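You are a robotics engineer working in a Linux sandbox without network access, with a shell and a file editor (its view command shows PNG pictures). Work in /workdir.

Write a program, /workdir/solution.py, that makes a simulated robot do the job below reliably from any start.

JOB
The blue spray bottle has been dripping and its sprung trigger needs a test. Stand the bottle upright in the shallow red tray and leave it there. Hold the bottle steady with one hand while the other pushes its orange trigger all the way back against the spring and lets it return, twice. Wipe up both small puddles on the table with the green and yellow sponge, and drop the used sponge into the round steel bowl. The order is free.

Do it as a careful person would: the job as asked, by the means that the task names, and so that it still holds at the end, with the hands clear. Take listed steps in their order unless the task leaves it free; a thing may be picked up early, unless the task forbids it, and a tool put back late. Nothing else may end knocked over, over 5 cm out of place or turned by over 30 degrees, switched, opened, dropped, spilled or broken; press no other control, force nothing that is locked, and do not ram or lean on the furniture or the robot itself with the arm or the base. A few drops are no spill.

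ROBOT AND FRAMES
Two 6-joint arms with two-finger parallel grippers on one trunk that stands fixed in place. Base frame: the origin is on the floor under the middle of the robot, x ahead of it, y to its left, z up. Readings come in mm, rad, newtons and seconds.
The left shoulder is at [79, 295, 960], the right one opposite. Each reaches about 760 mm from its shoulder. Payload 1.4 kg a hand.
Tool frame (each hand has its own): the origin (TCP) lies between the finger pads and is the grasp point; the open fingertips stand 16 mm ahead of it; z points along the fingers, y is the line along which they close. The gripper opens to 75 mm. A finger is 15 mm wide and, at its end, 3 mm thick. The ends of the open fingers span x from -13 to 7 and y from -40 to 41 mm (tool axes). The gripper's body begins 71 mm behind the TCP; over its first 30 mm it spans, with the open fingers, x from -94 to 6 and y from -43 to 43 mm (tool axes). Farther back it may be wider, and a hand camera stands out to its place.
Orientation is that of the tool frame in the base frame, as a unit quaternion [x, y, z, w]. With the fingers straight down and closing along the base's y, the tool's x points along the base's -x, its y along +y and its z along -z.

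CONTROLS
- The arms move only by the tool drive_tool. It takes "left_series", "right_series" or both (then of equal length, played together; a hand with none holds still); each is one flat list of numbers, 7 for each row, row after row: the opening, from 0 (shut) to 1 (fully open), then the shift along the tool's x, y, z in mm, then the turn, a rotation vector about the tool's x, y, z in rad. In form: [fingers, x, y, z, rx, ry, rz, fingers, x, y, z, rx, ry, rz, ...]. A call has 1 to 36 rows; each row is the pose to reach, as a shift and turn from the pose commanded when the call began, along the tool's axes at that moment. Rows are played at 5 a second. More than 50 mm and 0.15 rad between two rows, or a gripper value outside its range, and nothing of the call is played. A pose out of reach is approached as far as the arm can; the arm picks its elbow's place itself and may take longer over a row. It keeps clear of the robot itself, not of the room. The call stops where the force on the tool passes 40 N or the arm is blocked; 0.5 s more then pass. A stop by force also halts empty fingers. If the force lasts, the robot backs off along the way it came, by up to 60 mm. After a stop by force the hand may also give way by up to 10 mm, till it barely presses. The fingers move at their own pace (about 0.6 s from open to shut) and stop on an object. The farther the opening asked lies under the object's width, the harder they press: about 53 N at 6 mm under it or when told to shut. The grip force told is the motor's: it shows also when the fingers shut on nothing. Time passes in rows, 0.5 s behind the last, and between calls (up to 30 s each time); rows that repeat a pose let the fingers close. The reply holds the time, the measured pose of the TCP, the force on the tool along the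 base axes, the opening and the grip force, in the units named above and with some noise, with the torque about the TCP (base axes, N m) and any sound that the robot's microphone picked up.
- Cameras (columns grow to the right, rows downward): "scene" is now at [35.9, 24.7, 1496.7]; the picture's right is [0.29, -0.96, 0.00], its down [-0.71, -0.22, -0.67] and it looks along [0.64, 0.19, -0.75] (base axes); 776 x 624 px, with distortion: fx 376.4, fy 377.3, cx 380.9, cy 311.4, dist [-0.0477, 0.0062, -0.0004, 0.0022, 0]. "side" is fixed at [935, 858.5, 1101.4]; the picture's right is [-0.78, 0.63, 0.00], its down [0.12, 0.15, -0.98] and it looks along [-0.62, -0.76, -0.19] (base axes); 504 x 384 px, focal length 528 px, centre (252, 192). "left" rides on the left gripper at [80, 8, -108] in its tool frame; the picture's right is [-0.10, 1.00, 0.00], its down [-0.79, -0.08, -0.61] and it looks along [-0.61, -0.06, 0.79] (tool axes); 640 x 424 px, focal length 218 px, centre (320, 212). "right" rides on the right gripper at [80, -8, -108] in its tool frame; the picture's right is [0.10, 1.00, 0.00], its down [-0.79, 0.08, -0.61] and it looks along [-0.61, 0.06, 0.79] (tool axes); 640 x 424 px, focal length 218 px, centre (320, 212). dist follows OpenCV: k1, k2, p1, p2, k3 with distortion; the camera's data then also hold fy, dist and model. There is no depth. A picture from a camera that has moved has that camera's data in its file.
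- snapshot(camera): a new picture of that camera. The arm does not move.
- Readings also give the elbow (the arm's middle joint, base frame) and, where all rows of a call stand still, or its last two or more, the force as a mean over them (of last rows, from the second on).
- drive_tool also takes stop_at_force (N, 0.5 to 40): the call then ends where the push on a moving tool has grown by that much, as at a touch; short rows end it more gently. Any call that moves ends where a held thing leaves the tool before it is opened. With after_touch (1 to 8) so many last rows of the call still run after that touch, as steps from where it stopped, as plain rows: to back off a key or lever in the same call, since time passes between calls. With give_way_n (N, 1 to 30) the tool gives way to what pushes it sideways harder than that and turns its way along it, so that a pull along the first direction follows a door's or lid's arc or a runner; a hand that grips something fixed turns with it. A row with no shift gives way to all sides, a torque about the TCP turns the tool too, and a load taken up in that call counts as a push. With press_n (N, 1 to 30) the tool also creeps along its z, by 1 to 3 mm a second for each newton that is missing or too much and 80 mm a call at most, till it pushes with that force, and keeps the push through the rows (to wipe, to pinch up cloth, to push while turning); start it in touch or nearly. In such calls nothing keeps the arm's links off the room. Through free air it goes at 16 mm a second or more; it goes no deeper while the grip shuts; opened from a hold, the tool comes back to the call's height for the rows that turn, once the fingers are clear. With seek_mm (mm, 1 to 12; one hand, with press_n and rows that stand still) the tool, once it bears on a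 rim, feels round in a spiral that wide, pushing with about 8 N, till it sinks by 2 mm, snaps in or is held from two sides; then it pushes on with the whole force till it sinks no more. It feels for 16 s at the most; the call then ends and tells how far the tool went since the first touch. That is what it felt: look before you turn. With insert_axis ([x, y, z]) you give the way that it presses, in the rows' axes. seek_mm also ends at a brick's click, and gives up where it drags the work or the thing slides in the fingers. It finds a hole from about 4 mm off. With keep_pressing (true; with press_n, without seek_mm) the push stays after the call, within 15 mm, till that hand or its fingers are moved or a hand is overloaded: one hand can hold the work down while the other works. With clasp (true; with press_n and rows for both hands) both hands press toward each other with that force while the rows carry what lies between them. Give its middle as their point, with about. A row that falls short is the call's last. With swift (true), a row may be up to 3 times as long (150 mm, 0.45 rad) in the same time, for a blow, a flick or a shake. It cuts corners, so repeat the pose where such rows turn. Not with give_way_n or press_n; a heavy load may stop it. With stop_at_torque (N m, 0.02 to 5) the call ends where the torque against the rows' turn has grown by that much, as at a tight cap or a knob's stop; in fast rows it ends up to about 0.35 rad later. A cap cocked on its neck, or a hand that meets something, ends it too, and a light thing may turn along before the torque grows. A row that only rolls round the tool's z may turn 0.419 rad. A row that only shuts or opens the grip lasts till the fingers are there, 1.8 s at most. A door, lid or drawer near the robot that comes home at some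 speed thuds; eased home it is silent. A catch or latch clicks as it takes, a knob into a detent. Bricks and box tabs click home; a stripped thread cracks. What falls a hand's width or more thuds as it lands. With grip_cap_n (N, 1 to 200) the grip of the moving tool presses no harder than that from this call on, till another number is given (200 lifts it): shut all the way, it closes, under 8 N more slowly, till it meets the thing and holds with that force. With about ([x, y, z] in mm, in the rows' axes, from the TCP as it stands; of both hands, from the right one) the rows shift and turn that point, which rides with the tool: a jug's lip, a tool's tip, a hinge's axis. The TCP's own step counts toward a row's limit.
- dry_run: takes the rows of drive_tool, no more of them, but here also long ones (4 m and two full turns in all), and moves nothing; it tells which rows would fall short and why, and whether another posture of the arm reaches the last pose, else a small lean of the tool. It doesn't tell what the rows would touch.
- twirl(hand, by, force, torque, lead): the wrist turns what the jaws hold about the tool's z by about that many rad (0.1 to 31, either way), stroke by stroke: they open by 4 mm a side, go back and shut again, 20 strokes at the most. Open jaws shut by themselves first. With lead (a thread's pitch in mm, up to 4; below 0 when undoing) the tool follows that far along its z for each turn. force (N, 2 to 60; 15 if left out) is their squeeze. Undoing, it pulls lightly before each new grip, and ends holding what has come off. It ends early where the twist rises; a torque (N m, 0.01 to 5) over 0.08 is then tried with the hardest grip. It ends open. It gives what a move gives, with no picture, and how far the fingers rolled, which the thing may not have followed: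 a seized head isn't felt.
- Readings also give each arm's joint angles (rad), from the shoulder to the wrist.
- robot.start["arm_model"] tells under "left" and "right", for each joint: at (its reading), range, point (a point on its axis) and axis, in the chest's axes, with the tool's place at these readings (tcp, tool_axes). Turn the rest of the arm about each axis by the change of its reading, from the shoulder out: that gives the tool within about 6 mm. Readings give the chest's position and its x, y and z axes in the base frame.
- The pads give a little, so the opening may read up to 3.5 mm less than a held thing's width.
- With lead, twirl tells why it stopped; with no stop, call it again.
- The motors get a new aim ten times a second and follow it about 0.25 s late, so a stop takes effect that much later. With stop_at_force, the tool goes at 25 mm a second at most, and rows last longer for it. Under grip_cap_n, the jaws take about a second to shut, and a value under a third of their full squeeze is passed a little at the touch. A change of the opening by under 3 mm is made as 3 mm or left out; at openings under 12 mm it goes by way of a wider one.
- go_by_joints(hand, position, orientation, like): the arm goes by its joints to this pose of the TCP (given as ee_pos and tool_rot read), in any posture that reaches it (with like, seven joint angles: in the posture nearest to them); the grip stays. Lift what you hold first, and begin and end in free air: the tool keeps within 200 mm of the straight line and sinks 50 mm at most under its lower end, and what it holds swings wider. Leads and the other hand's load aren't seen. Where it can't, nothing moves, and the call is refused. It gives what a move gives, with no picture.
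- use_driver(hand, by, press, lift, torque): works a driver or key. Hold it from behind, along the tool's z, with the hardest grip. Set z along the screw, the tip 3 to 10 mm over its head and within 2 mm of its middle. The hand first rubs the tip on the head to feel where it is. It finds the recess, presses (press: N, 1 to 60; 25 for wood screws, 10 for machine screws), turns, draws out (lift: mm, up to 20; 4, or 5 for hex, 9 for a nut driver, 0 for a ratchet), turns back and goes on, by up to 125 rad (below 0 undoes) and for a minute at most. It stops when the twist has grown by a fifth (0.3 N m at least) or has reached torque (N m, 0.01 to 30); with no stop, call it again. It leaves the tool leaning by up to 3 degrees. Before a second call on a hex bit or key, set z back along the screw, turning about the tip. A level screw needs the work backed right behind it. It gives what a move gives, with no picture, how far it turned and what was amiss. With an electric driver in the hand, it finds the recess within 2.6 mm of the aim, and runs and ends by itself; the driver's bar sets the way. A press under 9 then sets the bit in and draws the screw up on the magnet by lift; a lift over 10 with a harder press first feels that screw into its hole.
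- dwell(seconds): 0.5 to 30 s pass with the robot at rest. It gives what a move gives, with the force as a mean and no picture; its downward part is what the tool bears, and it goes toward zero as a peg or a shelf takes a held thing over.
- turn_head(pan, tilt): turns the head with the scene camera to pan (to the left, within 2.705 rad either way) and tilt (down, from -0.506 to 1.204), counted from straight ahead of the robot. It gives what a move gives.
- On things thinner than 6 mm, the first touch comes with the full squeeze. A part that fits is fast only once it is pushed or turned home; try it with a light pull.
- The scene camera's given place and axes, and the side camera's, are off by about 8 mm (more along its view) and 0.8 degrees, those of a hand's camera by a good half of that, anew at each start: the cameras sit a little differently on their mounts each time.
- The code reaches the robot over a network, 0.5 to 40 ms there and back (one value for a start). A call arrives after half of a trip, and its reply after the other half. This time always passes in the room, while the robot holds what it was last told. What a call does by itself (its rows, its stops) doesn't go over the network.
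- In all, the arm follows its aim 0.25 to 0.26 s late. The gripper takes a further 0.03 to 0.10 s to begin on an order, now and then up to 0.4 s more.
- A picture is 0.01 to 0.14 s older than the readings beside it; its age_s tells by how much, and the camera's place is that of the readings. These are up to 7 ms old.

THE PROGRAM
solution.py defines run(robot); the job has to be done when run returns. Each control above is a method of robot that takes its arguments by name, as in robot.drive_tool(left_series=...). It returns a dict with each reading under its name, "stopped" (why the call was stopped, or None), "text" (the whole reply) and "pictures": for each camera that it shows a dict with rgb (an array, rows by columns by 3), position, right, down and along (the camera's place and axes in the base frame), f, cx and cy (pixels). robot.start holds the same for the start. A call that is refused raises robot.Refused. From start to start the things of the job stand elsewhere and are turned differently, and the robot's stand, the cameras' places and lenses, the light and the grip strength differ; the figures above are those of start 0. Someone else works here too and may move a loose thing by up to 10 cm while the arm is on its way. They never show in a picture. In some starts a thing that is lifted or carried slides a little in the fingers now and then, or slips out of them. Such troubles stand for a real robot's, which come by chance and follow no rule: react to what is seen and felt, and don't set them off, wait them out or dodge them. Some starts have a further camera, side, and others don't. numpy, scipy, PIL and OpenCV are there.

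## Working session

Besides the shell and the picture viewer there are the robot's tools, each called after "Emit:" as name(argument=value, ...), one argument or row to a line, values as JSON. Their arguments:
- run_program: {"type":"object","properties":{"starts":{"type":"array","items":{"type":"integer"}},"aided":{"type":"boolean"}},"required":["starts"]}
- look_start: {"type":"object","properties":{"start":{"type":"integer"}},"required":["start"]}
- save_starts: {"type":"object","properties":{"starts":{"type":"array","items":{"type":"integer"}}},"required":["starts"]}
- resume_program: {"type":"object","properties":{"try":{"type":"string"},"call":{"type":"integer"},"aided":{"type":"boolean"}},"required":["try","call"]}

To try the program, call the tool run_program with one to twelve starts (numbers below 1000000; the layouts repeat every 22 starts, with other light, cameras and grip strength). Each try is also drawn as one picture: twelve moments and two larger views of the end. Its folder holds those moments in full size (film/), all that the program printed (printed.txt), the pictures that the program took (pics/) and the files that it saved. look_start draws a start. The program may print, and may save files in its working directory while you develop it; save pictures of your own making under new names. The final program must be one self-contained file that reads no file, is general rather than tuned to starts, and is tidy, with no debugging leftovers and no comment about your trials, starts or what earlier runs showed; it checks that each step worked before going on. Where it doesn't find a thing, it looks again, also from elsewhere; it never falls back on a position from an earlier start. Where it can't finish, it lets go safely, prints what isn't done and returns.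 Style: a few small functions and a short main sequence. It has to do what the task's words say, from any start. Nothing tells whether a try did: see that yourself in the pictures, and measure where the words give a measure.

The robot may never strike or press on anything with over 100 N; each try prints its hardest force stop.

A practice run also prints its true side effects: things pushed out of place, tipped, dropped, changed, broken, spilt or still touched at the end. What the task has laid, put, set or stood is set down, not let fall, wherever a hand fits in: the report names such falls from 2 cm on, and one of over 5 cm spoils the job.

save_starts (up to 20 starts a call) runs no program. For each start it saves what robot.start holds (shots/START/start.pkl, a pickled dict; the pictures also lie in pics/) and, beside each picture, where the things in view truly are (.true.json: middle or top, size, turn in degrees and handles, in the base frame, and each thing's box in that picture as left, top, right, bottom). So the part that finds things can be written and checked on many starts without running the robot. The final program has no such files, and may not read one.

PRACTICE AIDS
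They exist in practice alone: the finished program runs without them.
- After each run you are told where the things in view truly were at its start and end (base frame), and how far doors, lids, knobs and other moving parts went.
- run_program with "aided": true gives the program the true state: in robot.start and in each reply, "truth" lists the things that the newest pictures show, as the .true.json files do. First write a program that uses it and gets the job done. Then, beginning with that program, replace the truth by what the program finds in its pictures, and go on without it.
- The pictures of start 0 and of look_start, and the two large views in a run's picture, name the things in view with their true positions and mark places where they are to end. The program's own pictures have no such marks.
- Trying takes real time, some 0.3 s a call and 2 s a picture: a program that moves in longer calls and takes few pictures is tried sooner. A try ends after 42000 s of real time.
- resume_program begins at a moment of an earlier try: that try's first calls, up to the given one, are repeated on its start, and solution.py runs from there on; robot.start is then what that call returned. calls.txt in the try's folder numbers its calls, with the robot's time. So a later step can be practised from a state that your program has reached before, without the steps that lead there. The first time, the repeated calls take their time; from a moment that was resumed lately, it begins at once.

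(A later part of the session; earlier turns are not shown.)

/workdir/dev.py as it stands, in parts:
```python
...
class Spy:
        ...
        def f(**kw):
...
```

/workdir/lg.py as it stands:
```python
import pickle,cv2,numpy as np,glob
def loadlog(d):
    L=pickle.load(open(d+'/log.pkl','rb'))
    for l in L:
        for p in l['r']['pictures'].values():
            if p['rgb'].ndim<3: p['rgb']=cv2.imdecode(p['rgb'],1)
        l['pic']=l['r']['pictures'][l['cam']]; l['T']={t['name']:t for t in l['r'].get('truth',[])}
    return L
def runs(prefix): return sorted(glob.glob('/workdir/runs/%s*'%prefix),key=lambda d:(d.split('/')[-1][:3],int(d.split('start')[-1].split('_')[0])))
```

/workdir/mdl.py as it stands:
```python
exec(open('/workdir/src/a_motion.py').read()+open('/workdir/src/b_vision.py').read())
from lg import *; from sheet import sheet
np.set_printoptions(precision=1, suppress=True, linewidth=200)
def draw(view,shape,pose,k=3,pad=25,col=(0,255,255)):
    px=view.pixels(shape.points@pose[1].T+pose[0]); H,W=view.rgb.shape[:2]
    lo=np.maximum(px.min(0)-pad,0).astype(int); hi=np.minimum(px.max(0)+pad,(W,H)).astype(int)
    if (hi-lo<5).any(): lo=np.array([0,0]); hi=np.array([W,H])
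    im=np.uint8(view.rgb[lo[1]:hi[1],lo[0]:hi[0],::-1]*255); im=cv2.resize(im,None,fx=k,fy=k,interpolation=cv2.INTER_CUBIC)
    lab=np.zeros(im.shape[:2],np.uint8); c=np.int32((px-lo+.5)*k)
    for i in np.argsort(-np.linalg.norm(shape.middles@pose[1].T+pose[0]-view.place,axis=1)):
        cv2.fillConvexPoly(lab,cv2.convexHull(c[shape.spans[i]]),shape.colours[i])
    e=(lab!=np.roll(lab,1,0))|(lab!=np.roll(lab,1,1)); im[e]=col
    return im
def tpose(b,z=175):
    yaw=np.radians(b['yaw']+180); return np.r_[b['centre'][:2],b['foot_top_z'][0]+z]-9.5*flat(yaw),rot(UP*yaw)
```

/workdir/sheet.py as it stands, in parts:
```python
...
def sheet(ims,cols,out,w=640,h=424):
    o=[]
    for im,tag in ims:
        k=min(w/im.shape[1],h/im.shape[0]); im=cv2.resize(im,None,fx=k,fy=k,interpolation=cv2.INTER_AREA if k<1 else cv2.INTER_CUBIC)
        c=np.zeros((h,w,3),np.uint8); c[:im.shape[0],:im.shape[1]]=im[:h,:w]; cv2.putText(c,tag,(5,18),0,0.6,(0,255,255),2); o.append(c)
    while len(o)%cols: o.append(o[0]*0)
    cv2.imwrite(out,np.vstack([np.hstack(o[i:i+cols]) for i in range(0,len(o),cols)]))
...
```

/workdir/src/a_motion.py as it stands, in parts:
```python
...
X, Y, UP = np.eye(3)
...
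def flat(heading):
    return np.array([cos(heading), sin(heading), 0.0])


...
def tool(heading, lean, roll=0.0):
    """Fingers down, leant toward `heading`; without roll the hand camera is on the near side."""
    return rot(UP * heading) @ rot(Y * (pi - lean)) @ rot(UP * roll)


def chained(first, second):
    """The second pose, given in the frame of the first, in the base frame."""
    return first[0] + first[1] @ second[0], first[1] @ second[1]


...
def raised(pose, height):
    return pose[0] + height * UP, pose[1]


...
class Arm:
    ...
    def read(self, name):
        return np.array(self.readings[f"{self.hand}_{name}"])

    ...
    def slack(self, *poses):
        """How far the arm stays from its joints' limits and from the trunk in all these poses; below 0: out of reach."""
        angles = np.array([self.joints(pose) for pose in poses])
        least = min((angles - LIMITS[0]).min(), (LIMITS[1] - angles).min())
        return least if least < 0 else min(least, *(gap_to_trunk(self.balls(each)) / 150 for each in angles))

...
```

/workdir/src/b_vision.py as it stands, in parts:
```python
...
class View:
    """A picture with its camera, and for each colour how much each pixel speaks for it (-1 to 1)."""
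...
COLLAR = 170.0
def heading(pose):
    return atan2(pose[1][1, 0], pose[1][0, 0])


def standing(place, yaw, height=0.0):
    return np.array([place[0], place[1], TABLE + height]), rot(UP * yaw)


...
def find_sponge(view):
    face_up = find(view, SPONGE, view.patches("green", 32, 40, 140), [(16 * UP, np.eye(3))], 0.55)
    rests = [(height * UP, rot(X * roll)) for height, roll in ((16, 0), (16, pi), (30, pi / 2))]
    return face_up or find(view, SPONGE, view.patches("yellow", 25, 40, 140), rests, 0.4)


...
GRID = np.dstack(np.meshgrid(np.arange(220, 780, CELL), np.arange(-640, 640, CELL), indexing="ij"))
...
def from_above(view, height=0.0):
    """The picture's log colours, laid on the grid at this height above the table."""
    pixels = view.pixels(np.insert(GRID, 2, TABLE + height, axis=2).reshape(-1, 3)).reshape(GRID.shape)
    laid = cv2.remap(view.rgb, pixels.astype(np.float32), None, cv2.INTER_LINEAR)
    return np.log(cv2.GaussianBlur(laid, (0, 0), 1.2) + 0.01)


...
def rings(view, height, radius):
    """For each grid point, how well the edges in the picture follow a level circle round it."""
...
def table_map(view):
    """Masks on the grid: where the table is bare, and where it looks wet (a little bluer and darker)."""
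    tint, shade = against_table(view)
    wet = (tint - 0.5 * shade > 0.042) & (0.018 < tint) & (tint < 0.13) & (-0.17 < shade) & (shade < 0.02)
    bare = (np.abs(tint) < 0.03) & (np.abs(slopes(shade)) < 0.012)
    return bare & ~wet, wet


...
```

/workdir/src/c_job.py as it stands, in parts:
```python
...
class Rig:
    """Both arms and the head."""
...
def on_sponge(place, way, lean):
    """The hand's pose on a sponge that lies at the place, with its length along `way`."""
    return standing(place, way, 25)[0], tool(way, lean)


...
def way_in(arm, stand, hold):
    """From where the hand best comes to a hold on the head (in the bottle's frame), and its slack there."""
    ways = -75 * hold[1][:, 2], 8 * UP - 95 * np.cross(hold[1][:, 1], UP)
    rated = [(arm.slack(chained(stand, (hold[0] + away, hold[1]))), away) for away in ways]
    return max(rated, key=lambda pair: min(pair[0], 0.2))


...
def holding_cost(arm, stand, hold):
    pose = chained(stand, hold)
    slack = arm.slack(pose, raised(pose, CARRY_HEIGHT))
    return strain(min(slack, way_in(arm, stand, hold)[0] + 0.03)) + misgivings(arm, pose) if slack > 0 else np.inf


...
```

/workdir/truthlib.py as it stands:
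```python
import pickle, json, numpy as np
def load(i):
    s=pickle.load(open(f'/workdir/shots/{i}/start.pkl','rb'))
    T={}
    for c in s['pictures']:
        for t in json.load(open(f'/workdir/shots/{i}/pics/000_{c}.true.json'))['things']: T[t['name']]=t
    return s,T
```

Emit:
run_program(
  starts=[1013,1023,1026,19,205,1009,1017,1020],
  aided=true,
)

```text
start 1013: the program ran to its end; ended at 59 s after 68 calls; force stops 0; side effects: sponge was laid on the spill, not wiped over it; picture: runs/025_start1013/film.png
truly, at the start (base frame, mm): spray bottle middle [453.0, -205.0, 872.0], turned -164.0 degrees; red scrap tray middle [473.0, -83.0, 771.0], turned 156.0 degrees; glass cleaner bottle trigger middle [483.0, -196.0, 940.0], turned to -0.0 degrees (shut 0.0, open 20.0); sponge middle [405.0, 180.0, 776.0]; rinse bowl middle [435.0, 344.0, 791.0], turned 175.0 degrees; steel dish middle [450.0, -550.0, 771.0], turned -90.0 degrees; pierced flasher leaf middle [451.0, -550.0, 765.0], turned -88.0 degrees; spoilt leaf middle [480.0, -67.0, 765.0], turned 164.0 degrees; spoilt leaf middle [466.0, -100.0, 765.0], turned -11.0 degrees
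truly, at the end (base frame, mm): spray bottle middle [453.0, -205.0, 872.0], turned -164.0 degrees; red scrap tray middle [473.0, -83.0, 771.0], turned 156.0 degrees; glass cleaner bottle trigger middle [483.0, -196.0, 940.0], turned to -0.0 degrees (shut 0.0, open 20.0); sponge middle [440.0, 344.0, 781.0]; rinse bowl middle [435.0, 344.0, 791.0], turned 175.0 degrees; steel dish middle [450.0, -550.0, 771.0], turned -90.0 degrees; pierced flasher leaf middle [451.0, -550.0, 765.0], turned -88.0 degrees
truly, parts that move: glass cleaner bottle trigger turns from 0 (shut) to 20 (open) degrees: -0 at the start, -0 to -0 on the way, -0 at the end; left tackle box latch turns from 0 (shut) to 80 (open) degrees: -0 at the start, -0 to -0 on the way, -0 at the end

start 1023: the program ran to its end; ended at 59 s after 66 calls; force stops 0; side effects: sponge was laid on the spill, not wiped over it; picture: runs/025_start1023/film.png
truly, at the start (base frame, mm): spray bottle middle [434.0, -348.0, 872.0], turned -13.0 degrees; red scrap tray middle [391.0, -81.0, 771.0], turned 85.0 degrees; glass cleaner bottle trigger middle [404.0, -341.0, 940.0], turned to -0.0 degrees (shut 0.0, open 20.0); sponge middle [445.0, 199.0, 776.0]; rinse bowl middle [459.0, 372.0, 791.0], turned -92.0 degrees; steel dish middle [450.0, -550.0, 771.0], turned -90.0 degrees; spoilt leaf middle [372.0, -80.0, 765.0], turned -82.0 degrees; pierced flasher leaf middle [451.0, -550.0, 765.0], turned -88.0 degrees; spoilt leaf middle [408.0, -83.0, 765.0], turned 93.0 degrees
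truly, at the end (base frame, mm): spray bottle middle [434.0, -348.0, 872.0], turned -13.0 degrees; red scrap tray middle [391.0, -81.0, 771.0], turned 85.0 degrees; glass cleaner bottle trigger middle [404.0, -341.0, 940.0], turned to -0.0 degrees (shut 0.0, open 20.0); sponge middle [461.0, 372.0, 780.0]; rinse bowl middle [459.0, 372.0, 791.0], turned -92.0 degrees; steel dish middle [450.0, -550.0, 771.0], turned -90.0 degrees; pierced flasher leaf middle [451.0, -550.0, 765.0], turned -88.0 degrees
truly, parts that move: glass cleaner bottle trigger turns from 0 (shut) to 20 (open) degrees: -0 at the start, -0 to -0 on the way, -0 at the end; left tackle box latch turns from 0 (shut) to 80 (open) degrees: -0 at the start, -0 to -0 on the way, -0 at the end

start 1026: the program ran to its end; ended at 63 s after 72 calls; force stops 0; side effects: sponge was laid on the spill, not wiped over it; picture: runs/025_start1026/film.png
truly, at the start (base frame, mm): spray bottle middle [469.0, -279.0, 872.0], turned 2.0 degrees; red scrap tray middle [572.0, -72.0, 771.0], turned -94.0 degrees; glass cleaner bottle trigger middle [439.0, -280.0, 940.0], turned to -0.0 degrees (shut 0.0, open 20.0); sponge middle [420.0, 203.0, 776.0]; rinse bowl middle [460.0, 445.0, 791.0], turned 8.0 degrees; steel dish middle [500.0, -550.0, 771.0], turned -90.0 degrees; pierced flasher leaf middle [501.0, -550.0, 765.0], turned -88.0 degrees; spoilt leaf middle [555.0, -71.0, 765.0], turned -86.0 degrees
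truly, at the end (base frame, mm): spray bottle middle [469.0, -279.0, 872.0], turned 2.0 degrees; red scrap tray middle [572.0, -72.0, 771.0], turned -94.0 degrees; glass cleaner bottle trigger middle [439.0, -280.0, 940.0], turned to -0.0 degrees (shut 0.0, open 20.0); sponge middle [459.0, 442.0, 780.0]; rinse bowl middle [460.0, 445.0, 791.0], turned 8.0 degrees; steel dish middle [500.0, -550.0, 771.0], turned -90.0 degrees; pierced flasher leaf middle [501.0, -550.0, 765.0], turned -88.0 degrees
truly, parts that move: glass cleaner bottle trigger turns from 0 (shut) to 20 (open) degrees: -0 at the start, -0 to -0 on the way, -0 at the end; left tackle box latch turns from 0 (shut) to 80 (open) degrees: -0 at the start, -0 to -0 on the way, -0 at the end

start 19: the program ran to its end; ended at 63 s after 69 calls; force stops 0; side effects: sponge was laid on the spill, not wiped over it; picture: runs/025_start19/film.png
truly, at the start (base frame, mm): spray bottle middle [464.0, -419.0, 872.0], turned 60.0 degrees; red scrap tray middle [547.0, -185.0, 771.0], turned -149.0 degrees; glass cleaner bottle trigger middle [448.0, -446.0, 940.0], turned to -0.0 degrees (shut 0.0, open 20.0); sponge middle [473.0, 81.0, 776.0]; rinse bowl middle [521.0, 329.0, 791.0], turned 88.0 degrees; steel dish middle [550.0, -650.0, 771.0], turned -90.0 degrees; pierced flasher leaf middle [551.0, -650.0, 765.0], turned -88.0 degrees; spoilt leaf middle [538.0, -170.0, 765.0], turned -141.0 degrees
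truly, at the end (base frame, mm): spray bottle middle [464.0, -419.0, 872.0], turned 60.0 degrees; red scrap tray middle [547.0, -185.0, 771.0], turned -149.0 degrees; glass cleaner bottle trigger middle [448.0, -446.0, 940.0], turned to -0.0 degrees (shut 0.0, open 20.0); sponge middle [523.0, 343.0, 783.0]; rinse bowl middle [521.0, 329.0, 791.0], turned 88.0 degrees
truly, parts that move: glass cleaner bottle trigger turns from 0 (shut) to 20 (open) degrees: -0 at the start, -0 to -0 on the way, -0 at the end; left tackle box latch turns from 0 (shut) to 80 (open) degrees: -0 at the start, -0 to -0 on the way, -0 at the end; right tackle box latch turns from 0 (shut) to 80 (open) degrees: -0 at the start, -0 to -0 on the way, -0 at the end

start 205: the program ran to its end; ended at 55 s after 63 calls; force stops 0; side effects: sponge was laid on the spill, not wiped over it; picture: runs/025_start205/film.png
truly, at the start (base frame, mm): spray bottle middle [452.0, -404.0, 872.0], turned 90.0 degrees; red scrap tray middle [496.0, -139.0, 771.0], turned 99.0 degrees; glass cleaner bottle trigger middle [452.0, -434.0, 940.0], turned to -0.0 degrees (shut 0.0, open 20.0); sponge middle [455.0, 145.0, 776.0]; rinse bowl middle [479.0, 317.0, 791.0], turned -157.0 degrees; steel dish middle [500.0, -600.0, 771.0], turned -90.0 degrees; pierced flasher leaf middle [501.0, -600.0, 765.0], turned -88.0 degrees; spoilt leaf middle [478.0, -142.0, 765.0], turned -68.0 degrees; spoilt leaf middle [513.0, -136.0, 765.0], turned 107.0 degrees
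truly, at the end (base frame, mm): spray bottle middle [452.0, -404.0, 872.0], turned 90.0 degrees; red scrap tray middle [496.0, -139.0, 771.0], turned 99.0 degrees; glass cleaner bottle trigger middle [452.0, -434.0, 940.0], turned to -0.0 degrees (shut 0.0, open 20.0); sponge middle [481.0, 315.0, 780.0]; rinse bowl middle [479.0, 317.0, 791.0], turned -157.0 degrees; steel dish middle [500.0, -600.0, 771.0], turned -90.0 degrees; pierced flasher leaf middle [501.0, -600.0, 765.0], turned -88.0 degrees
truly, parts that move: glass cleaner bottle trigger turns from 0 (shut) to 20 (open) degrees: -0 at the start, -0 to -0 on the way, -0 at the end; right tackle box latch turns from 0 (shut) to 80 (open) degrees: -0 at the start, -0 to -0 on the way, -0 at the end; left tackle box latch turns from 0 (shut) to 80 (open) degrees: -0 at the start, -0 to -0 on the way, -0 at the end

start 1009: the program ran to its end; ended at 64 s after 72 calls; force stops 0; side effects: sponge was laid on the spill, not wiped over it; picture: runs/025_start1009/film.png
truly, at the start (base frame, mm): spray bottle middle [464.0, -419.0, 872.0], turned 60.0 degrees; red scrap tray middle [547.0, -185.0, 771.0], turned -149.0 degrees; glass cleaner bottle trigger middle [448.0, -446.0, 940.0], turned to -0.0 degrees (shut 0.0, open 20.0); sponge middle [473.0, 81.0, 776.0]; rinse bowl middle [521.0, 329.0, 791.0], turned 88.0 degrees; spoilt leaf middle [538.0, -170.0, 765.0], turned -141.0 degrees; steel dish middle [550.0, -650.0, 771.0], turned -90.0 degrees; pierced flasher leaf middle [551.0, -650.0, 765.0], turned -88.0 degrees
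truly, at the end (base frame, mm): spray bottle middle [464.0, -419.0, 872.0], turned 60.0 degrees; red scrap tray middle [547.0, -185.0, 771.0], turned -149.0 degrees; glass cleaner bottle trigger middle [448.0, -446.0, 940.0], turned to -0.0 degrees (shut 0.0, open 20.0); sponge middle [523.0, 336.0, 781.0]; rinse bowl middle [521.0, 329.0, 791.0], turned 88.0 degrees
truly, parts that move: glass cleaner bottle trigger turns from 0 (shut) to 20 (open) degrees: -0 at the start, -0 to -0 on the way, -0 at the end; left tackle box latch turns from 0 (shut) to 80 (open) degrees: -0 at the start, -0 to -0 on the way, -0 at the end

start 1017: the program ran to its end; ended at 56 s after 65 calls; force stops 0; side effects: sponge was laid on the spill, not wiped over it; picture: runs/025_start1017/film.png
truly, at the start (base frame, mm): spray bottle middle [444.0, -352.0, 872.0], turned -89.0 degrees; red scrap tray middle [435.0, -86.0, 771.0], turned 141.0 degrees; glass cleaner bottle trigger middle [444.0, -321.0, 940.0], turned to -0.0 degrees (shut 0.0, open 20.0); sponge middle [422.0, 163.0, 776.0]; rinse bowl middle [501.0, 357.0, 791.0], turned 170.0 degrees; steel dish middle [450.0, -550.0, 771.0], turned -90.0 degrees; pierced flasher leaf middle [451.0, -550.0, 765.0], turned -88.0 degrees; spoilt leaf middle [446.0, -73.0, 765.0], turned 149.0 degrees; spoilt leaf middle [424.0, -101.0, 765.0], turned -26.0 degrees
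truly, at the end (base frame, mm): spray bottle middle [444.0, -352.0, 872.0], turned -89.0 degrees; red scrap tray middle [435.0, -86.0, 771.0], turned 141.0 degrees; glass cleaner bottle trigger middle [444.0, -321.0, 940.0], turned to -0.0 degrees (shut 0.0, open 20.0); sponge middle [495.0, 354.0, 782.0]; rinse bowl middle [501.0, 357.0, 791.0], turned 170.0 degrees; steel dish middle [450.0, -550.0, 771.0], turned -90.0 degrees; pierced flasher leaf middle [451.0, -550.0, 765.0], turned -88.0 degrees
truly, parts that move: glass cleaner bottle trigger turns from 0 (shut) to 20 (open) degrees: -0 at the start, -0 to -0 on the way, -0 at the end; left tackle box latch turns from 0 (shut) to 80 (open) degrees: -0 at the start, -0 to -0 on the way, -0 at the end; right tackle box latch turns from 0 (shut) to 80 (open) degrees: -0 at the start, -0 to -0 on the way, -0 at the end

start 1020: the program ran to its end; ended at 61 s after 66 calls; force stops 0; side effects: sponge was laid on the spill, not wiped over it; picture: runs/025_start1020/film.png
truly, at the start (base frame, mm): spray bottle middle [440.0, -346.0, 872.0], turned 66.0 degrees; red scrap tray middle [410.0, -84.0, 771.0], turned -11.0 degrees; glass cleaner bottle trigger middle [427.0, -374.0, 940.0], turned to -0.0 degrees (shut 0.0, open 20.0); sponge middle [389.0, 169.0, 776.0]; rinse bowl middle [454.0, 399.0, 791.0], turned -176.0 degrees; spoilt leaf middle [407.0, -101.0, 765.0], turned -3.0 degrees; spoilt leaf middle [413.0, -66.0, 765.0], turned -178.0 degrees; marker cap middle [675.0, -96.0, 780.0], turned -169.0 degrees; marker pen middle [666.0, -44.0, 779.0], turned -169.0 degrees
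truly, at the end (base frame, mm): spray bottle middle [440.0, -346.0, 872.0], turned 66.0 degrees; red scrap tray middle [410.0, -84.0, 771.0], turned -11.0 degrees; glass cleaner bottle trigger middle [427.0, -374.0, 940.0], turned to -0.0 degrees (shut 0.0, open 20.0); sponge middle [456.0, 401.0, 780.0]; rinse bowl middle [454.0, 399.0, 791.0], turned -176.0 degrees; steel dish middle [450.0, -550.0, 771.0], turned -90.0 degrees; pierced flasher leaf middle [451.0, -550.0, 765.0], turned -88.0 degrees; spoilt leaf middle [407.0, -101.0, 765.0], turned -3.0 degrees
truly, parts that move: glass cleaner bottle trigger turns from 0 (shut) to 20 (open) degrees: -0 at the start, -0 to -0 on the way, -0 at the end; left tackle box latch turns from 0 (shut) to 80 (open) degrees: -0 at the start, -0 to -0 on the way, -0 at the end; right tackle box latch turns from 0 (shut) to 80 (open) degrees: -0 at the start, -0 to -0 on the way, -0 at the end
```

```bash
cd /workdir && python3 - <<'E'
from mdl import *
ims=[]
for r in ('025_start1013','025_start19'):
    L=loadlog('runs/'+r); k=0
    for i,l in enumerate(L):
        if 'aim' in l and k<6:
            k+=1
            ims.append((np.uint8(255*(l['pic']['rgb'][:,:,::-1]/255.)**0.7),f"{r[-4:]} {np.round(l['bowl']-l['aim'])[:2]}"))
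sheet(ims,4,'v/b.png',420,280)
E
```

```text
(no output)
```

View /workdir/v/b.png

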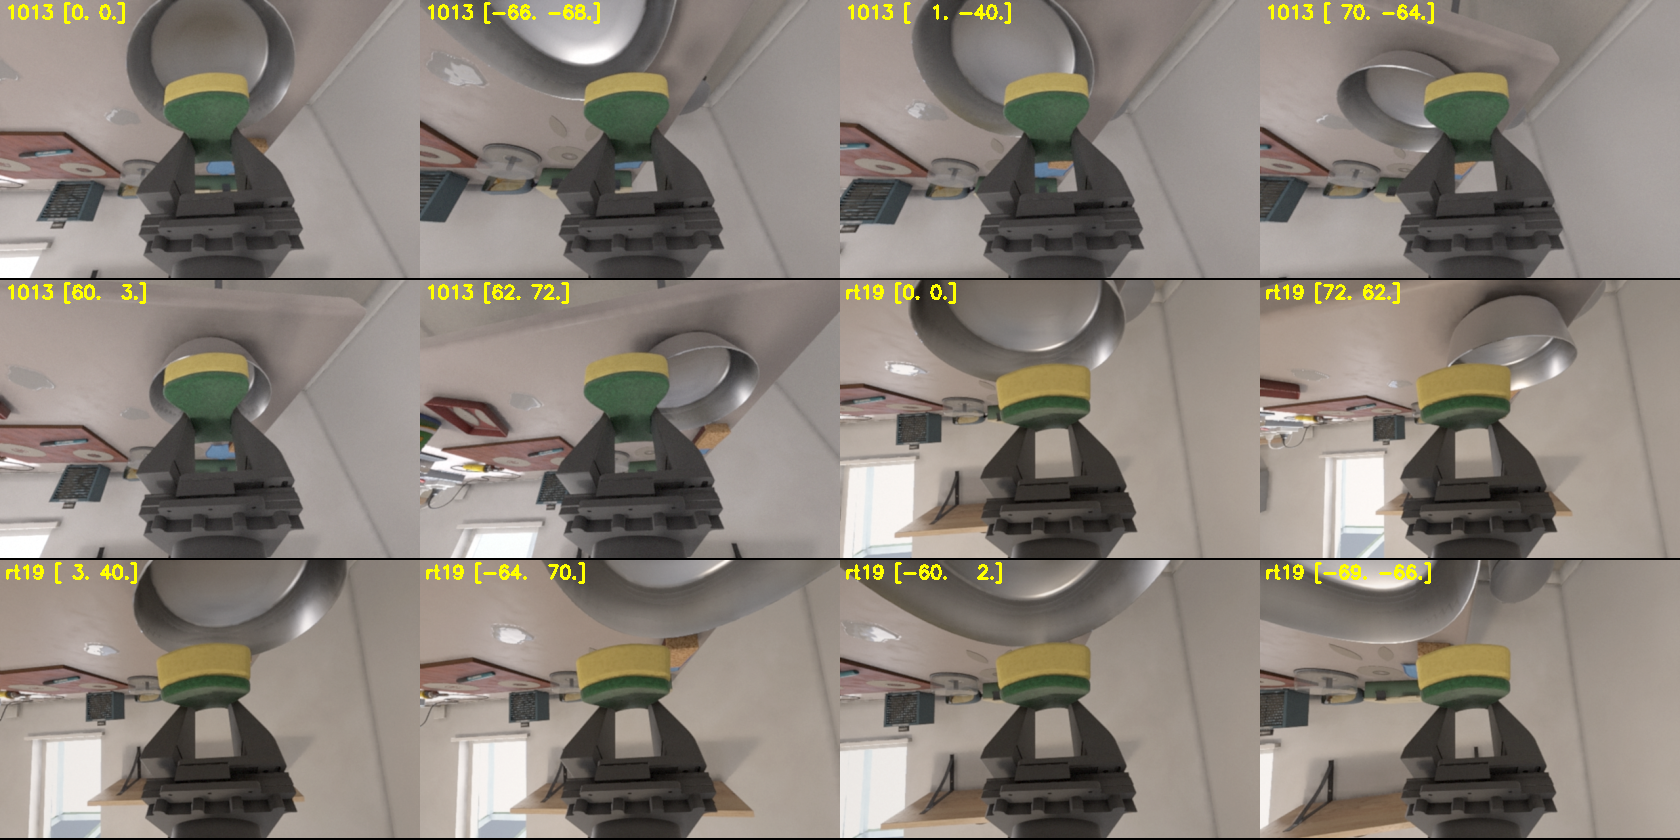

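```bash
cd /workdir && cat > t40.py <<'E'
from mdl import *
import pickle
D=[]
for r in runs('025'):
    L=loadlog(r)
    for i,l in enumerate(L):
        if 'aim' in l:
            h=View(l['pic']); h.place=l['place']; s=View(L[i+1]['pic'])
            D.append(dict(r=r[-5:],bowl=l['bowl'],aim=l['aim'],shift=l['shift'],R=[[rings(v,62,84),rings(v,7,73)] for v in (h,s)]))
pickle.dump(D,open('bowl.pkl','wb'))
E
python3 t40.py; cat > t41.py <<'E'
from mdl import *
D=pickle.load(open('bowl.pkl','rb'))
def ev(name,f,show=False):
    rows=[]
    for d in D:
        sc=f(d)*(np.linalg.norm(GRID-d['aim'][:2],axis=2)<130)
        b=np.unravel_index(sc.argmax(),sc.shape); err=np.linalg.norm(GRID[b]-d['bowl'][:2])
        near=np.linalg.norm(GRID-d['bowl'][:2],axis=2)
        rows.append((err,sc[near<25].max(),sc[near>35].max()))
        if show: print(d['r'],(d['bowl']-d['aim'])[:2],GRID[b]-d['bowl'][:2],np.round(rows[-1][1:],2).tolist())
    rows=np.array(rows); print(name,'bad',(rows[:,0]>22).sum(),'err med/max good',np.median(rows[:,0]).round(1),rows[rows[:,0]<=22,0].max().round(1),'true',np.percentile(rows[:,1],[0,10,50]).round(2).tolist(),'false',np.percentile(rows[:,2],[50,90,100]).round(2).tolist(),'ratio',np.percentile(rows[:,1]/rows[:,2],[0,5,10,50]).round(2).tolist())
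dil=lambda a,k=5:cv2.dilate(np.float32(a),np.ones((k,k)))
if __name__=='__main__':
  for c,n in enumerate(('hand','head')):
    ev(n+' min',lambda d:np.minimum(*d['R'][c])); ev(n+' mean',lambda d:np.mean(d['R'][c],axis=0)); ev(n+' rim',lambda d:d['R'][c][0])
  ev('sum min',lambda d:dil(np.minimum(*d['R'][0]))+dil(np.minimum(*d['R'][1])))
  ev('sum mean',lambda d:dil(np.mean(d['R'][0],axis=0))+dil(np.mean(d['R'][1],axis=0)))
  ev('sum mean nodil',lambda d:(np.mean(d['R'][0],axis=0))+(np.mean(d['R'][1],axis=0)))
  ev('sum min nodil',lambda d:(np.minimum(*d['R'][0]))+(np.minimum(*d['R'][1])))
  ev('min sum',lambda d:np.minimum(d['R'][0][0]+d['R'][1][0],d['R'][0][1]+d['R'][1][1]))
E
python3 t41.py
```

```text
hand min bad 23 err med/max good 14.4 20.6 true [0.04, 0.11, 0.24] false [0.19, 0.27, 0.34] ratio [0.27, 0.39, 0.5, 1.19]
hand mean bad 25 err med/max good 14.1 20.0 true [0.1, 0.18, 0.29] false [0.24, 0.32, 0.4] ratio [0.52, 0.59, 0.64, 1.14]
hand rim bad 40 err med/max good 60.4 22.0 true [0.04, 0.13, 0.28] false [0.31, 0.38, 0.43] ratio [0.12, 0.21, 0.38, 0.95]
head min bad 8 err med/max good 2.8 21.6 true [0.23, 0.31, 0.43] false [0.28, 0.32, 0.38] ratio [0.81, 1.05, 1.17, 1.59]
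head mean bad 9 err med/max good 4.0 21.3 true [0.27, 0.34, 0.47] false [0.36, 0.41, 0.46] ratio [0.9, 1.05, 1.07, 1.35]
head rim bad 46 err med/max good 43.4 21.6 true [0.23, 0.34, 0.48] false [0.51, 0.6, 0.66] ratio [0.6, 0.74, 0.78, 0.94]
sum min bad 9 err med/max good 6.2 20.0 true [0.31, 0.47, 0.66] false [0.43, 0.52, 0.65] ratio [0.8, 0.98, 1.09, 1.52]
sum mean bad 7 err med/max good 5.7 19.0 true [0.4, 0.57, 0.76] false [0.53, 0.61, 0.76] ratio [0.81, 1.01, 1.11, 1.42]
sum mean nodil bad 6 err med/max good 4.5 20.6 true [0.35, 0.51, 0.67] false [0.47, 0.53, 0.7] ratio [0.77, 1.01, 1.1, 1.45]
sum min nodil bad 8 err med/max good 4.5 21.5 true [0.31, 0.43, 0.59] false [0.36, 0.42, 0.58] ratio [0.82, 0.97, 1.16, 1.69]
min sum bad 10 err med/max good 4.5 19.0 true [0.31, 0.45, 0.62] false [0.4, 0.48, 0.67] ratio [0.65, 0.91, 0.99, 1.6]
```

```bash
cd /workdir && cat > t42.py <<'E'
from mdl import *
import re
D=pickle.load(open('bowl.pkl','rb'))
def stat(sc,aim):
    d=np.linalg.norm(GRID-aim[:2],axis=2)
    return sc[d<12].max(), sc[(d>25)&(d<130)].max()
for name,f in (('min',lambda a,b:np.minimum(a,b)),('mean',lambda a,b:(a+b)/2)):
    print(name)
    for r in (0,30,40,60,95):
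        print(r,[tuple(np.round(stat(f(*d['R'][1]),d['aim']),2).tolist()) for d in D if abs(np.linalg.norm(d['bowl']-d['aim'])-r)<1][:12])
old=[]
for r in runs('019')+runs('022')+runs('016'):
    L=loadlog(r); t=open(r+'/printed.txt').read()
    for m in re.finditer(r'c\d+ p(\d+) t\d+ bowl \[([^\]]*)\]',t):
        l=L[int(m[1])-1]
        if l['cam']!='scene': continue
        v=View(l['pic']); aim=np.array(m[2].split(),float); a,b=rings(v,62,84),rings(v,7,73)
        print(r[-14:],aim[:2],np.round(stat(np.minimum(a,b),aim),2).tolist(),np.round(stat((a+b)/2,aim),2).tolist())
E
python3 t42.py
```

```text
min
0 [(0.46, 0.39), (0.42, 0.32), (0.46, 0.42), (0.4, 0.34), (0.39, 0.29), (0.39, 0.39), (0.42, 0.3), (0.35, 0.33)]
30 [(0.12, 0.47), (0.18, 0.45), (0.28, 0.39), (0.3, 0.43), (0.09, 0.41), (0.14, 0.41), (0.23, 0.46), (0.28, 0.35)]
40 [(0.19, 0.37), (0.19, 0.36), (0.14, 0.46), (0.1, 0.51), (0.18, 0.39), (0.1, 0.43), (0.09, 0.48), (0.11, 0.46)]
60 [(0.1, 0.51), (-0.02, 0.38), (0.03, 0.39), (0.08, 0.41), (0.12, 0.38), (0.19, 0.38), (0.07, 0.41), (0.01, 0.4)]
95 [(-0.15, 0.29), (-0.11, 0.4), (0.04, 0.55), (-0.1, 0.58), (-0.08, 0.57), (-0.05, 0.25), (-0.07, 0.44), (-0.01, 0.56), (0.03, 0.61), (-0.11, 0.57), (-0.09, 0.31), (-0.05, 0.46)]
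mean
0 [(0.49, 0.41), (0.48, 0.41), (0.48, 0.42), (0.46, 0.4), (0.44, 0.37), (0.44, 0.42), (0.47, 0.38), (0.42, 0.35)]
30 [(0.24, 0.5), (0.24, 0.47), (0.3, 0.46), (0.32, 0.44), (0.21, 0.46), (0.2, 0.46), (0.26, 0.52), (0.3, 0.39)]
40 [(0.2, 0.43), (0.31, 0.38), (0.21, 0.5), (0.2, 0.54), (0.25, 0.41), (0.12, 0.44), (0.17, 0.52), (0.14, 0.49)]
60 [(0.18, 0.52), (0.1, 0.39), (0.19, 0.42), (0.21, 0.41), (0.12, 0.39), (0.28, 0.4), (0.23, 0.43), (0.16, 0.41)]
95 [(-0.01, 0.31), (-0.01, 0.46), (0.07, 0.57), (-0.05, 0.61), (-0.01, 0.61), (0.04, 0.27), (-0.01, 0.47), (0.01, 0.59), (0.06, 0.61), (-0.06, 0.61), (0.03, 0.33), (0.02, 0.53)]
uns/019_start4 [438. 496.] [0.36, 0.35] [0.42, 0.37]
ns/019_start13 [428. 394.] [0.39, 0.32] [0.45, 0.38]
ns/019_start17 [466. 416.] [0.44, 0.32] [0.47, 0.37]
ns/019_start18 [438. 370.] [0.4, 0.28] [0.42, 0.38]
ns/019_start19 [542. 338.] [0.43, 0.4] [0.47, 0.41]
s/019_start201 [432. 442.] [0.38, 0.4] [0.47, 0.45]
s/019_start205 [474. 292.] [0.43, 0.31] [0.49, 0.39]
s/019_start210 [468. 414.] [0.44, 0.36] [0.46, 0.39]
s/019_start227 [468. 320.] [0.48, 0.33] [0.51, 0.41]
s/019_start236 [458. 430.] [0.4, 0.39] [0.46, 0.45]
s/019_start251 [450. 366.] [0.46, 0.36] [0.5, 0.43]
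s/019_start264 [528. 456.] [0.4, 0.36] [0.47, 0.39]
/022_start1003 [426. 378.] [0.4, 0.32] [0.47, 0.35]
/022_start1008 [428. 388.] [0.41, 0.31] [0.43, 0.36]
/022_start1009 [528. 344.] [0.44, 0.38] [0.48, 0.39]
/022_start1012 [528. 464.] [0.39, 0.39] [0.47, 0.41]
/022_start1013 [440. 346.] [-0.02, 0.31] [0.01, 0.32]
/022_start1013 [586. 362.] [0.41, 0.4] [0.45, 0.42]
/022_start1014 [446. 408.] [0.41, 0.31] [0.46, 0.34]
/022_start1017 [498. 358.] [0.38, 0.32] [0.44, 0.39]
/022_start1018 [410. 346.] [0.44, 0.34] [0.47, 0.35]
/022_start1020 [464. 414.] [0.38, 0.36] [0.45, 0.41]
/022_start1023 [456. 372.] [-0.0, 0.36] [0.19, 0.38]
/022_start1026 [462. 436.] [0.39, 0.36] [0.43, 0.36]
/022_start1032 [422. 362.] [0.47, 0.32] [0.49, 0.4]
uns/016_start4 [438. 496.] [0.36, 0.37] [0.43, 0.39]
uns/016_start5 [500. 356.] [0.42, 0.37] [0.46, 0.41]
ns/016_start10 [416. 354.] [0.43, 0.36] [0.46, 0.36]
ns/016_start11 [466. 376.] [0.38, 0.32] [0.44, 0.38]
ns/016_start13 [428. 394.] [0.39, 0.31] [0.46, 0.34]
ns/016_start15 [466. 392.] [0.41, 0.29] [0.42, 0.32]
ns/016_start16 [458. 430.] [0.41, 0.38] [0.44, 0.42]
ns/016_start17 [466. 416.] [0.37, 0.35] [0.46, 0.39]
ns/016_start18 [438. 370.] [0.41, 0.34] [0.45, 0.39]
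ns/016_start19 [544. 338.] [-0.08, 0.37] [0.0, 0.39]
ns/016_start20 [416. 382.] [0.43, 0.33] [0.47, 0.4]
ns/016_start21 [460. 374.] [0.43, 0.28] [0.46, 0.33]
```

```bash
cd /workdir && cat > t43.py <<'E'
from mdl import *
exec(open('src/c_job.py').read())
from truthlib import load
def note(*a): print("  ",*[x for x in a[1:]])
class Rb: start=load(0)[0]
rig=Rig(Rb)
print([a.base for a in rig.arms])
tray=standing((571,-96),np.radians(98))
for turn in (-30,-20,-10,0,10):
  for way in (0,pi):
    st=standing(tray[0],heading(tray)+way+np.radians(turn),COLLAR+4)
    for arm in rig.arms:
        row=[]
        for hold in [(37 * UP, tool(w, lean)) for w in (0, pi) for lean in np.radians([0, 15, 30, 45, 60,75,90])]:
            p=chained(st,hold); row.append((round(arm.slack(p,raised(p,46)),2),round(way_in(arm,st,hold)[1-1],2)))
        if way==0: print(turn,arm.hand,[(i,)+r for i,r in enumerate(row) if r[0]>-0.15])
# reach of the sponge hand
a=rig.arms[0]
for lean in (.35,.45,.55,.65,.75):
    print(lean,[d for d in range(300,700,5) if a.slack(*[raised(on_sponge(a.base+d*flat(0.1),0.1,lean),h) for h in (0,90)])>0.05][-1])
E
python3 t43.py | sed 's/np.float64//g'
```

```text
[array([ 60.1, 300. , 960. ]), array([  60.1, -300. ,  960. ])]
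-30 left []
-30 right [(3, (0.12), (0.37)), (4, (0.72), (0.64)), (5, (0.54), (0.42)), (6, (0.45), (0.3))]
-20 left [(13, (0.15), (0.03))]
-20 right [(4, (0.47), (0.46)), (5, (0.38), (0.28)), (6, (0.26), (0.1))]
-10 left [(13, (0.34), (0.21))]
-10 right [(5, (0.26), (-0.19)), (6, (0.07), (-1.65))]
0 left [(12, (0.48), (0.51)), (13, (0.54), (0.42))]
0 right []
10 left [(12, (0.73), (0.71)), (13, (0.75), (0.64))]
10 right []
0.35 550
0.45 575
0.55 600
0.65 625
0.75 650
```

```bash
cd /workdir && cat > t44.py <<'E'
from mdl import *
exec(open('src/c_job.py').read())
from truthlib import load
class Rb: start=load(0)[0]
rig=Rig(Rb)
def cov(xs,ys,leans,asks,sym):
    holds=[(37 * UP, tool(w, lean)) for w in (0, pi) for lean in np.radians(leans)]
    for x in xs:
        row=[]
        for y in ys:
            ok=[any(np.isfinite(holding_cost(a,standing((x,y),np.radians(h),174),hold)) for a in rig.arms for hold in holds) for h in range(0,180,10)]
            ok=np.array(ok); ok2=np.any([np.roll(ok,k) for k in asks],axis=0)
            row.append(int(100*ok2.mean()))
        print(x,row)
xs=(300,350,400,450,500,550,600,650); ys=(0,-100,-200,-300,-400,-500)
print('now tray'); cov(xs,ys,(0,15,30,45,60),(0,1,-1),1)
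print('askew 30'); cov(xs,ys,(0,15,30,45,60),(0,1,-1,2,-2,3,-3),1)
print('lean 90'); cov(xs,ys,(0,15,30,45,60,75,90),(0,1,-1),1)
print('both'); cov(xs,ys,(0,15,30,45,60,75,90),(0,1,-1,2,-2,3,-3),1)
for i in range(22):
    s,T=load(i); b=tpose(T['spray bottle'],170); t=T['red scrap tray']; print(i,b[0][:2],round(np.degrees(heading(b))),t['centre'][:2],t['yaw'],end=' | ')
E
python3 t44.py
```

```text
now tray
300 [100, 100, 100, 100, 100, 100]
350 [100, 100, 100, 100, 100, 100]
400 [100, 100, 100, 100, 100, 94]
450 [100, 100, 100, 94, 94, 88]
500 [100, 100, 94, 94, 88, 88]
550 [100, 100, 83, 83, 83, 83]
600 [94, 77, 83, 83, 83, 72]
650 [61, 55, 61, 72, 61, 55]
askew 30
300 [100, 100, 100, 100, 100, 100]
350 [100, 100, 100, 100, 100, 100]
400 [100, 100, 100, 100, 100, 100]
450 [100, 100, 100, 100, 100, 100]
500 [100, 100, 100, 100, 100, 100]
550 [100, 100, 100, 100, 100, 100]
600 [100, 100, 100, 100, 100, 94]
650 [83, 77, 83, 94, 83, 77]
lean 90
300 [100, 100, 100, 100, 100, 100]
350 [100, 100, 100, 100, 100, 100]
400 [100, 100, 100, 100, 100, 94]
450 [100, 100, 100, 100, 94, 88]
500 [100, 100, 100, 94, 88, 88]
550 [100, 100, 100, 83, 83, 83]
600 [100, 100, 94, 83, 83, 83]
650 [100, 100, 83, 83, 83, 83]
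both
300 [100, 100, 100, 100, 100, 100]
350 [100, 100, 100, 100, 100, 100]
400 [100, 100, 100, 100, 100, 100]
450 [100, 100, 100, 100, 100, 100]
500 [100, 100, 100, 100, 100, 100]
550 [100, 100, 100, 100, 100, 100]
600 [100, 100, 100, 100, 100, 100]
650 [100, 100, 100, 100, 100, 100]
0 [ 410.5 -103.5] 3 [555.0, -55.0] -110.0 | 1 [ 443.9 -207.6] 16 [473.0, -83.0] 156.0 | 2 [ 506.9 -225.4] -16 [507.0, -100.0] -159.0 | 3 [ 445.3 -250.2] 104 [445.0, -55.0] -23.0 | 4 [ 366.3 -253.8] -104 [423.0, -53.0] 62.0 | 5 [ 444.  -361.5] 90 [435.0, -86.0] 141.0 | 6 [ 368.5 -311.5] -93 [373.0, -153.0] 162.0 | 7 [ 452.  -394.5] -90 [496.0, -139.0] 99.0 | 8 [ 443.9 -337.3] -114 [410.0, -84.0] -11.0 | 9 [ 504.1 -213. ] -109 [385.0, -79.0] 15.0 | 10 [ 471.5 -339.8] -179 [417.0, -115.0] -149.0 | 11 [ 443.3 -350.1] 167 [391.0, -81.0] 85.0 | 12 [ 468.8 -273.6] -83 [529.0, -93.0] 76.0 | 13 [ 460.1 -389.9] 149 [497.0, -189.0] -58.0 | 14 [ 478.5 -278.7] -178 [572.0, -72.0] -94.0 | 15 [ 410.6 -256.3] -143 [438.0, -123.0] 48.0 | 16 [ 481.7 -346.1] -156 [415.0, -42.0] -105.0 | 17 [ 545.4 -357.5] -152 [463.0, -90.0] -139.0 | 18 [ 404.9 -373.3] 77 [460.0, -197.0] 108.0 | 19 [ 468.8 -410.8] -120 [547.0, -185.0] -149.0 | 20 [ 522.5 -359. ] 180 [488.0, -134.0] -160.0 | 21 [ 482.7 -342.5] 94 [506.0, -119.0] 14.0 | 
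```

```bash
cd /workdir && python3 - <<'E'
from mdl import *
ims=[]
for r in runs('022'):
    L=loadlog(r); v=View(L[3]['pic'])
    sp=find_sponge(v); bare,wet=table_map(v)
    free=bare|wet|(np.linalg.norm(GRID - sp[0][:2], axis=2) < 85)
    op=cv2.morphologyEx(np.uint8(~free),cv2.MORPH_OPEN,np.ones((3,3)))
    im=np.uint8(255*np.exp(from_above(v))[:,:,::-1].clip(0,1)**0.7).copy()
    im[~free]=(0,255,255); im[op>0]=(0,0,255); im[wet]=(255,0,0)
    ims.append((im[40:,200:520][::-1,::-1].copy(),r[-4:]))
sheet(ims,4,'v/b.png',400,300)
E
grep -h "down" runs/022*/printed.txt | sed 's/.*down//; s/  */ /g' | awk -F']' '{print $2}' | tr '\n' ';'
```

```text
 [-0.4 1.2 4. ; [ 0.8 -0.8 8.3; [-1.1 0.6 -1.6; [-0.4 -0.6 4.3; [ 1.1 -0.7 9.9; [ 3.1 0. -5.1; [1.8 1.5 3.1; [ 0.3 -0.3 2.3; [5.2 2.5 1.7; [0.6 0.5 8.6; [ 1.3 -1.9 4.1; [-1.6 -0.5 -3.7; [-1.1 -0.6 4.2; [-0.3 0.6 1. ; [-0. 0.4 4. ;
```

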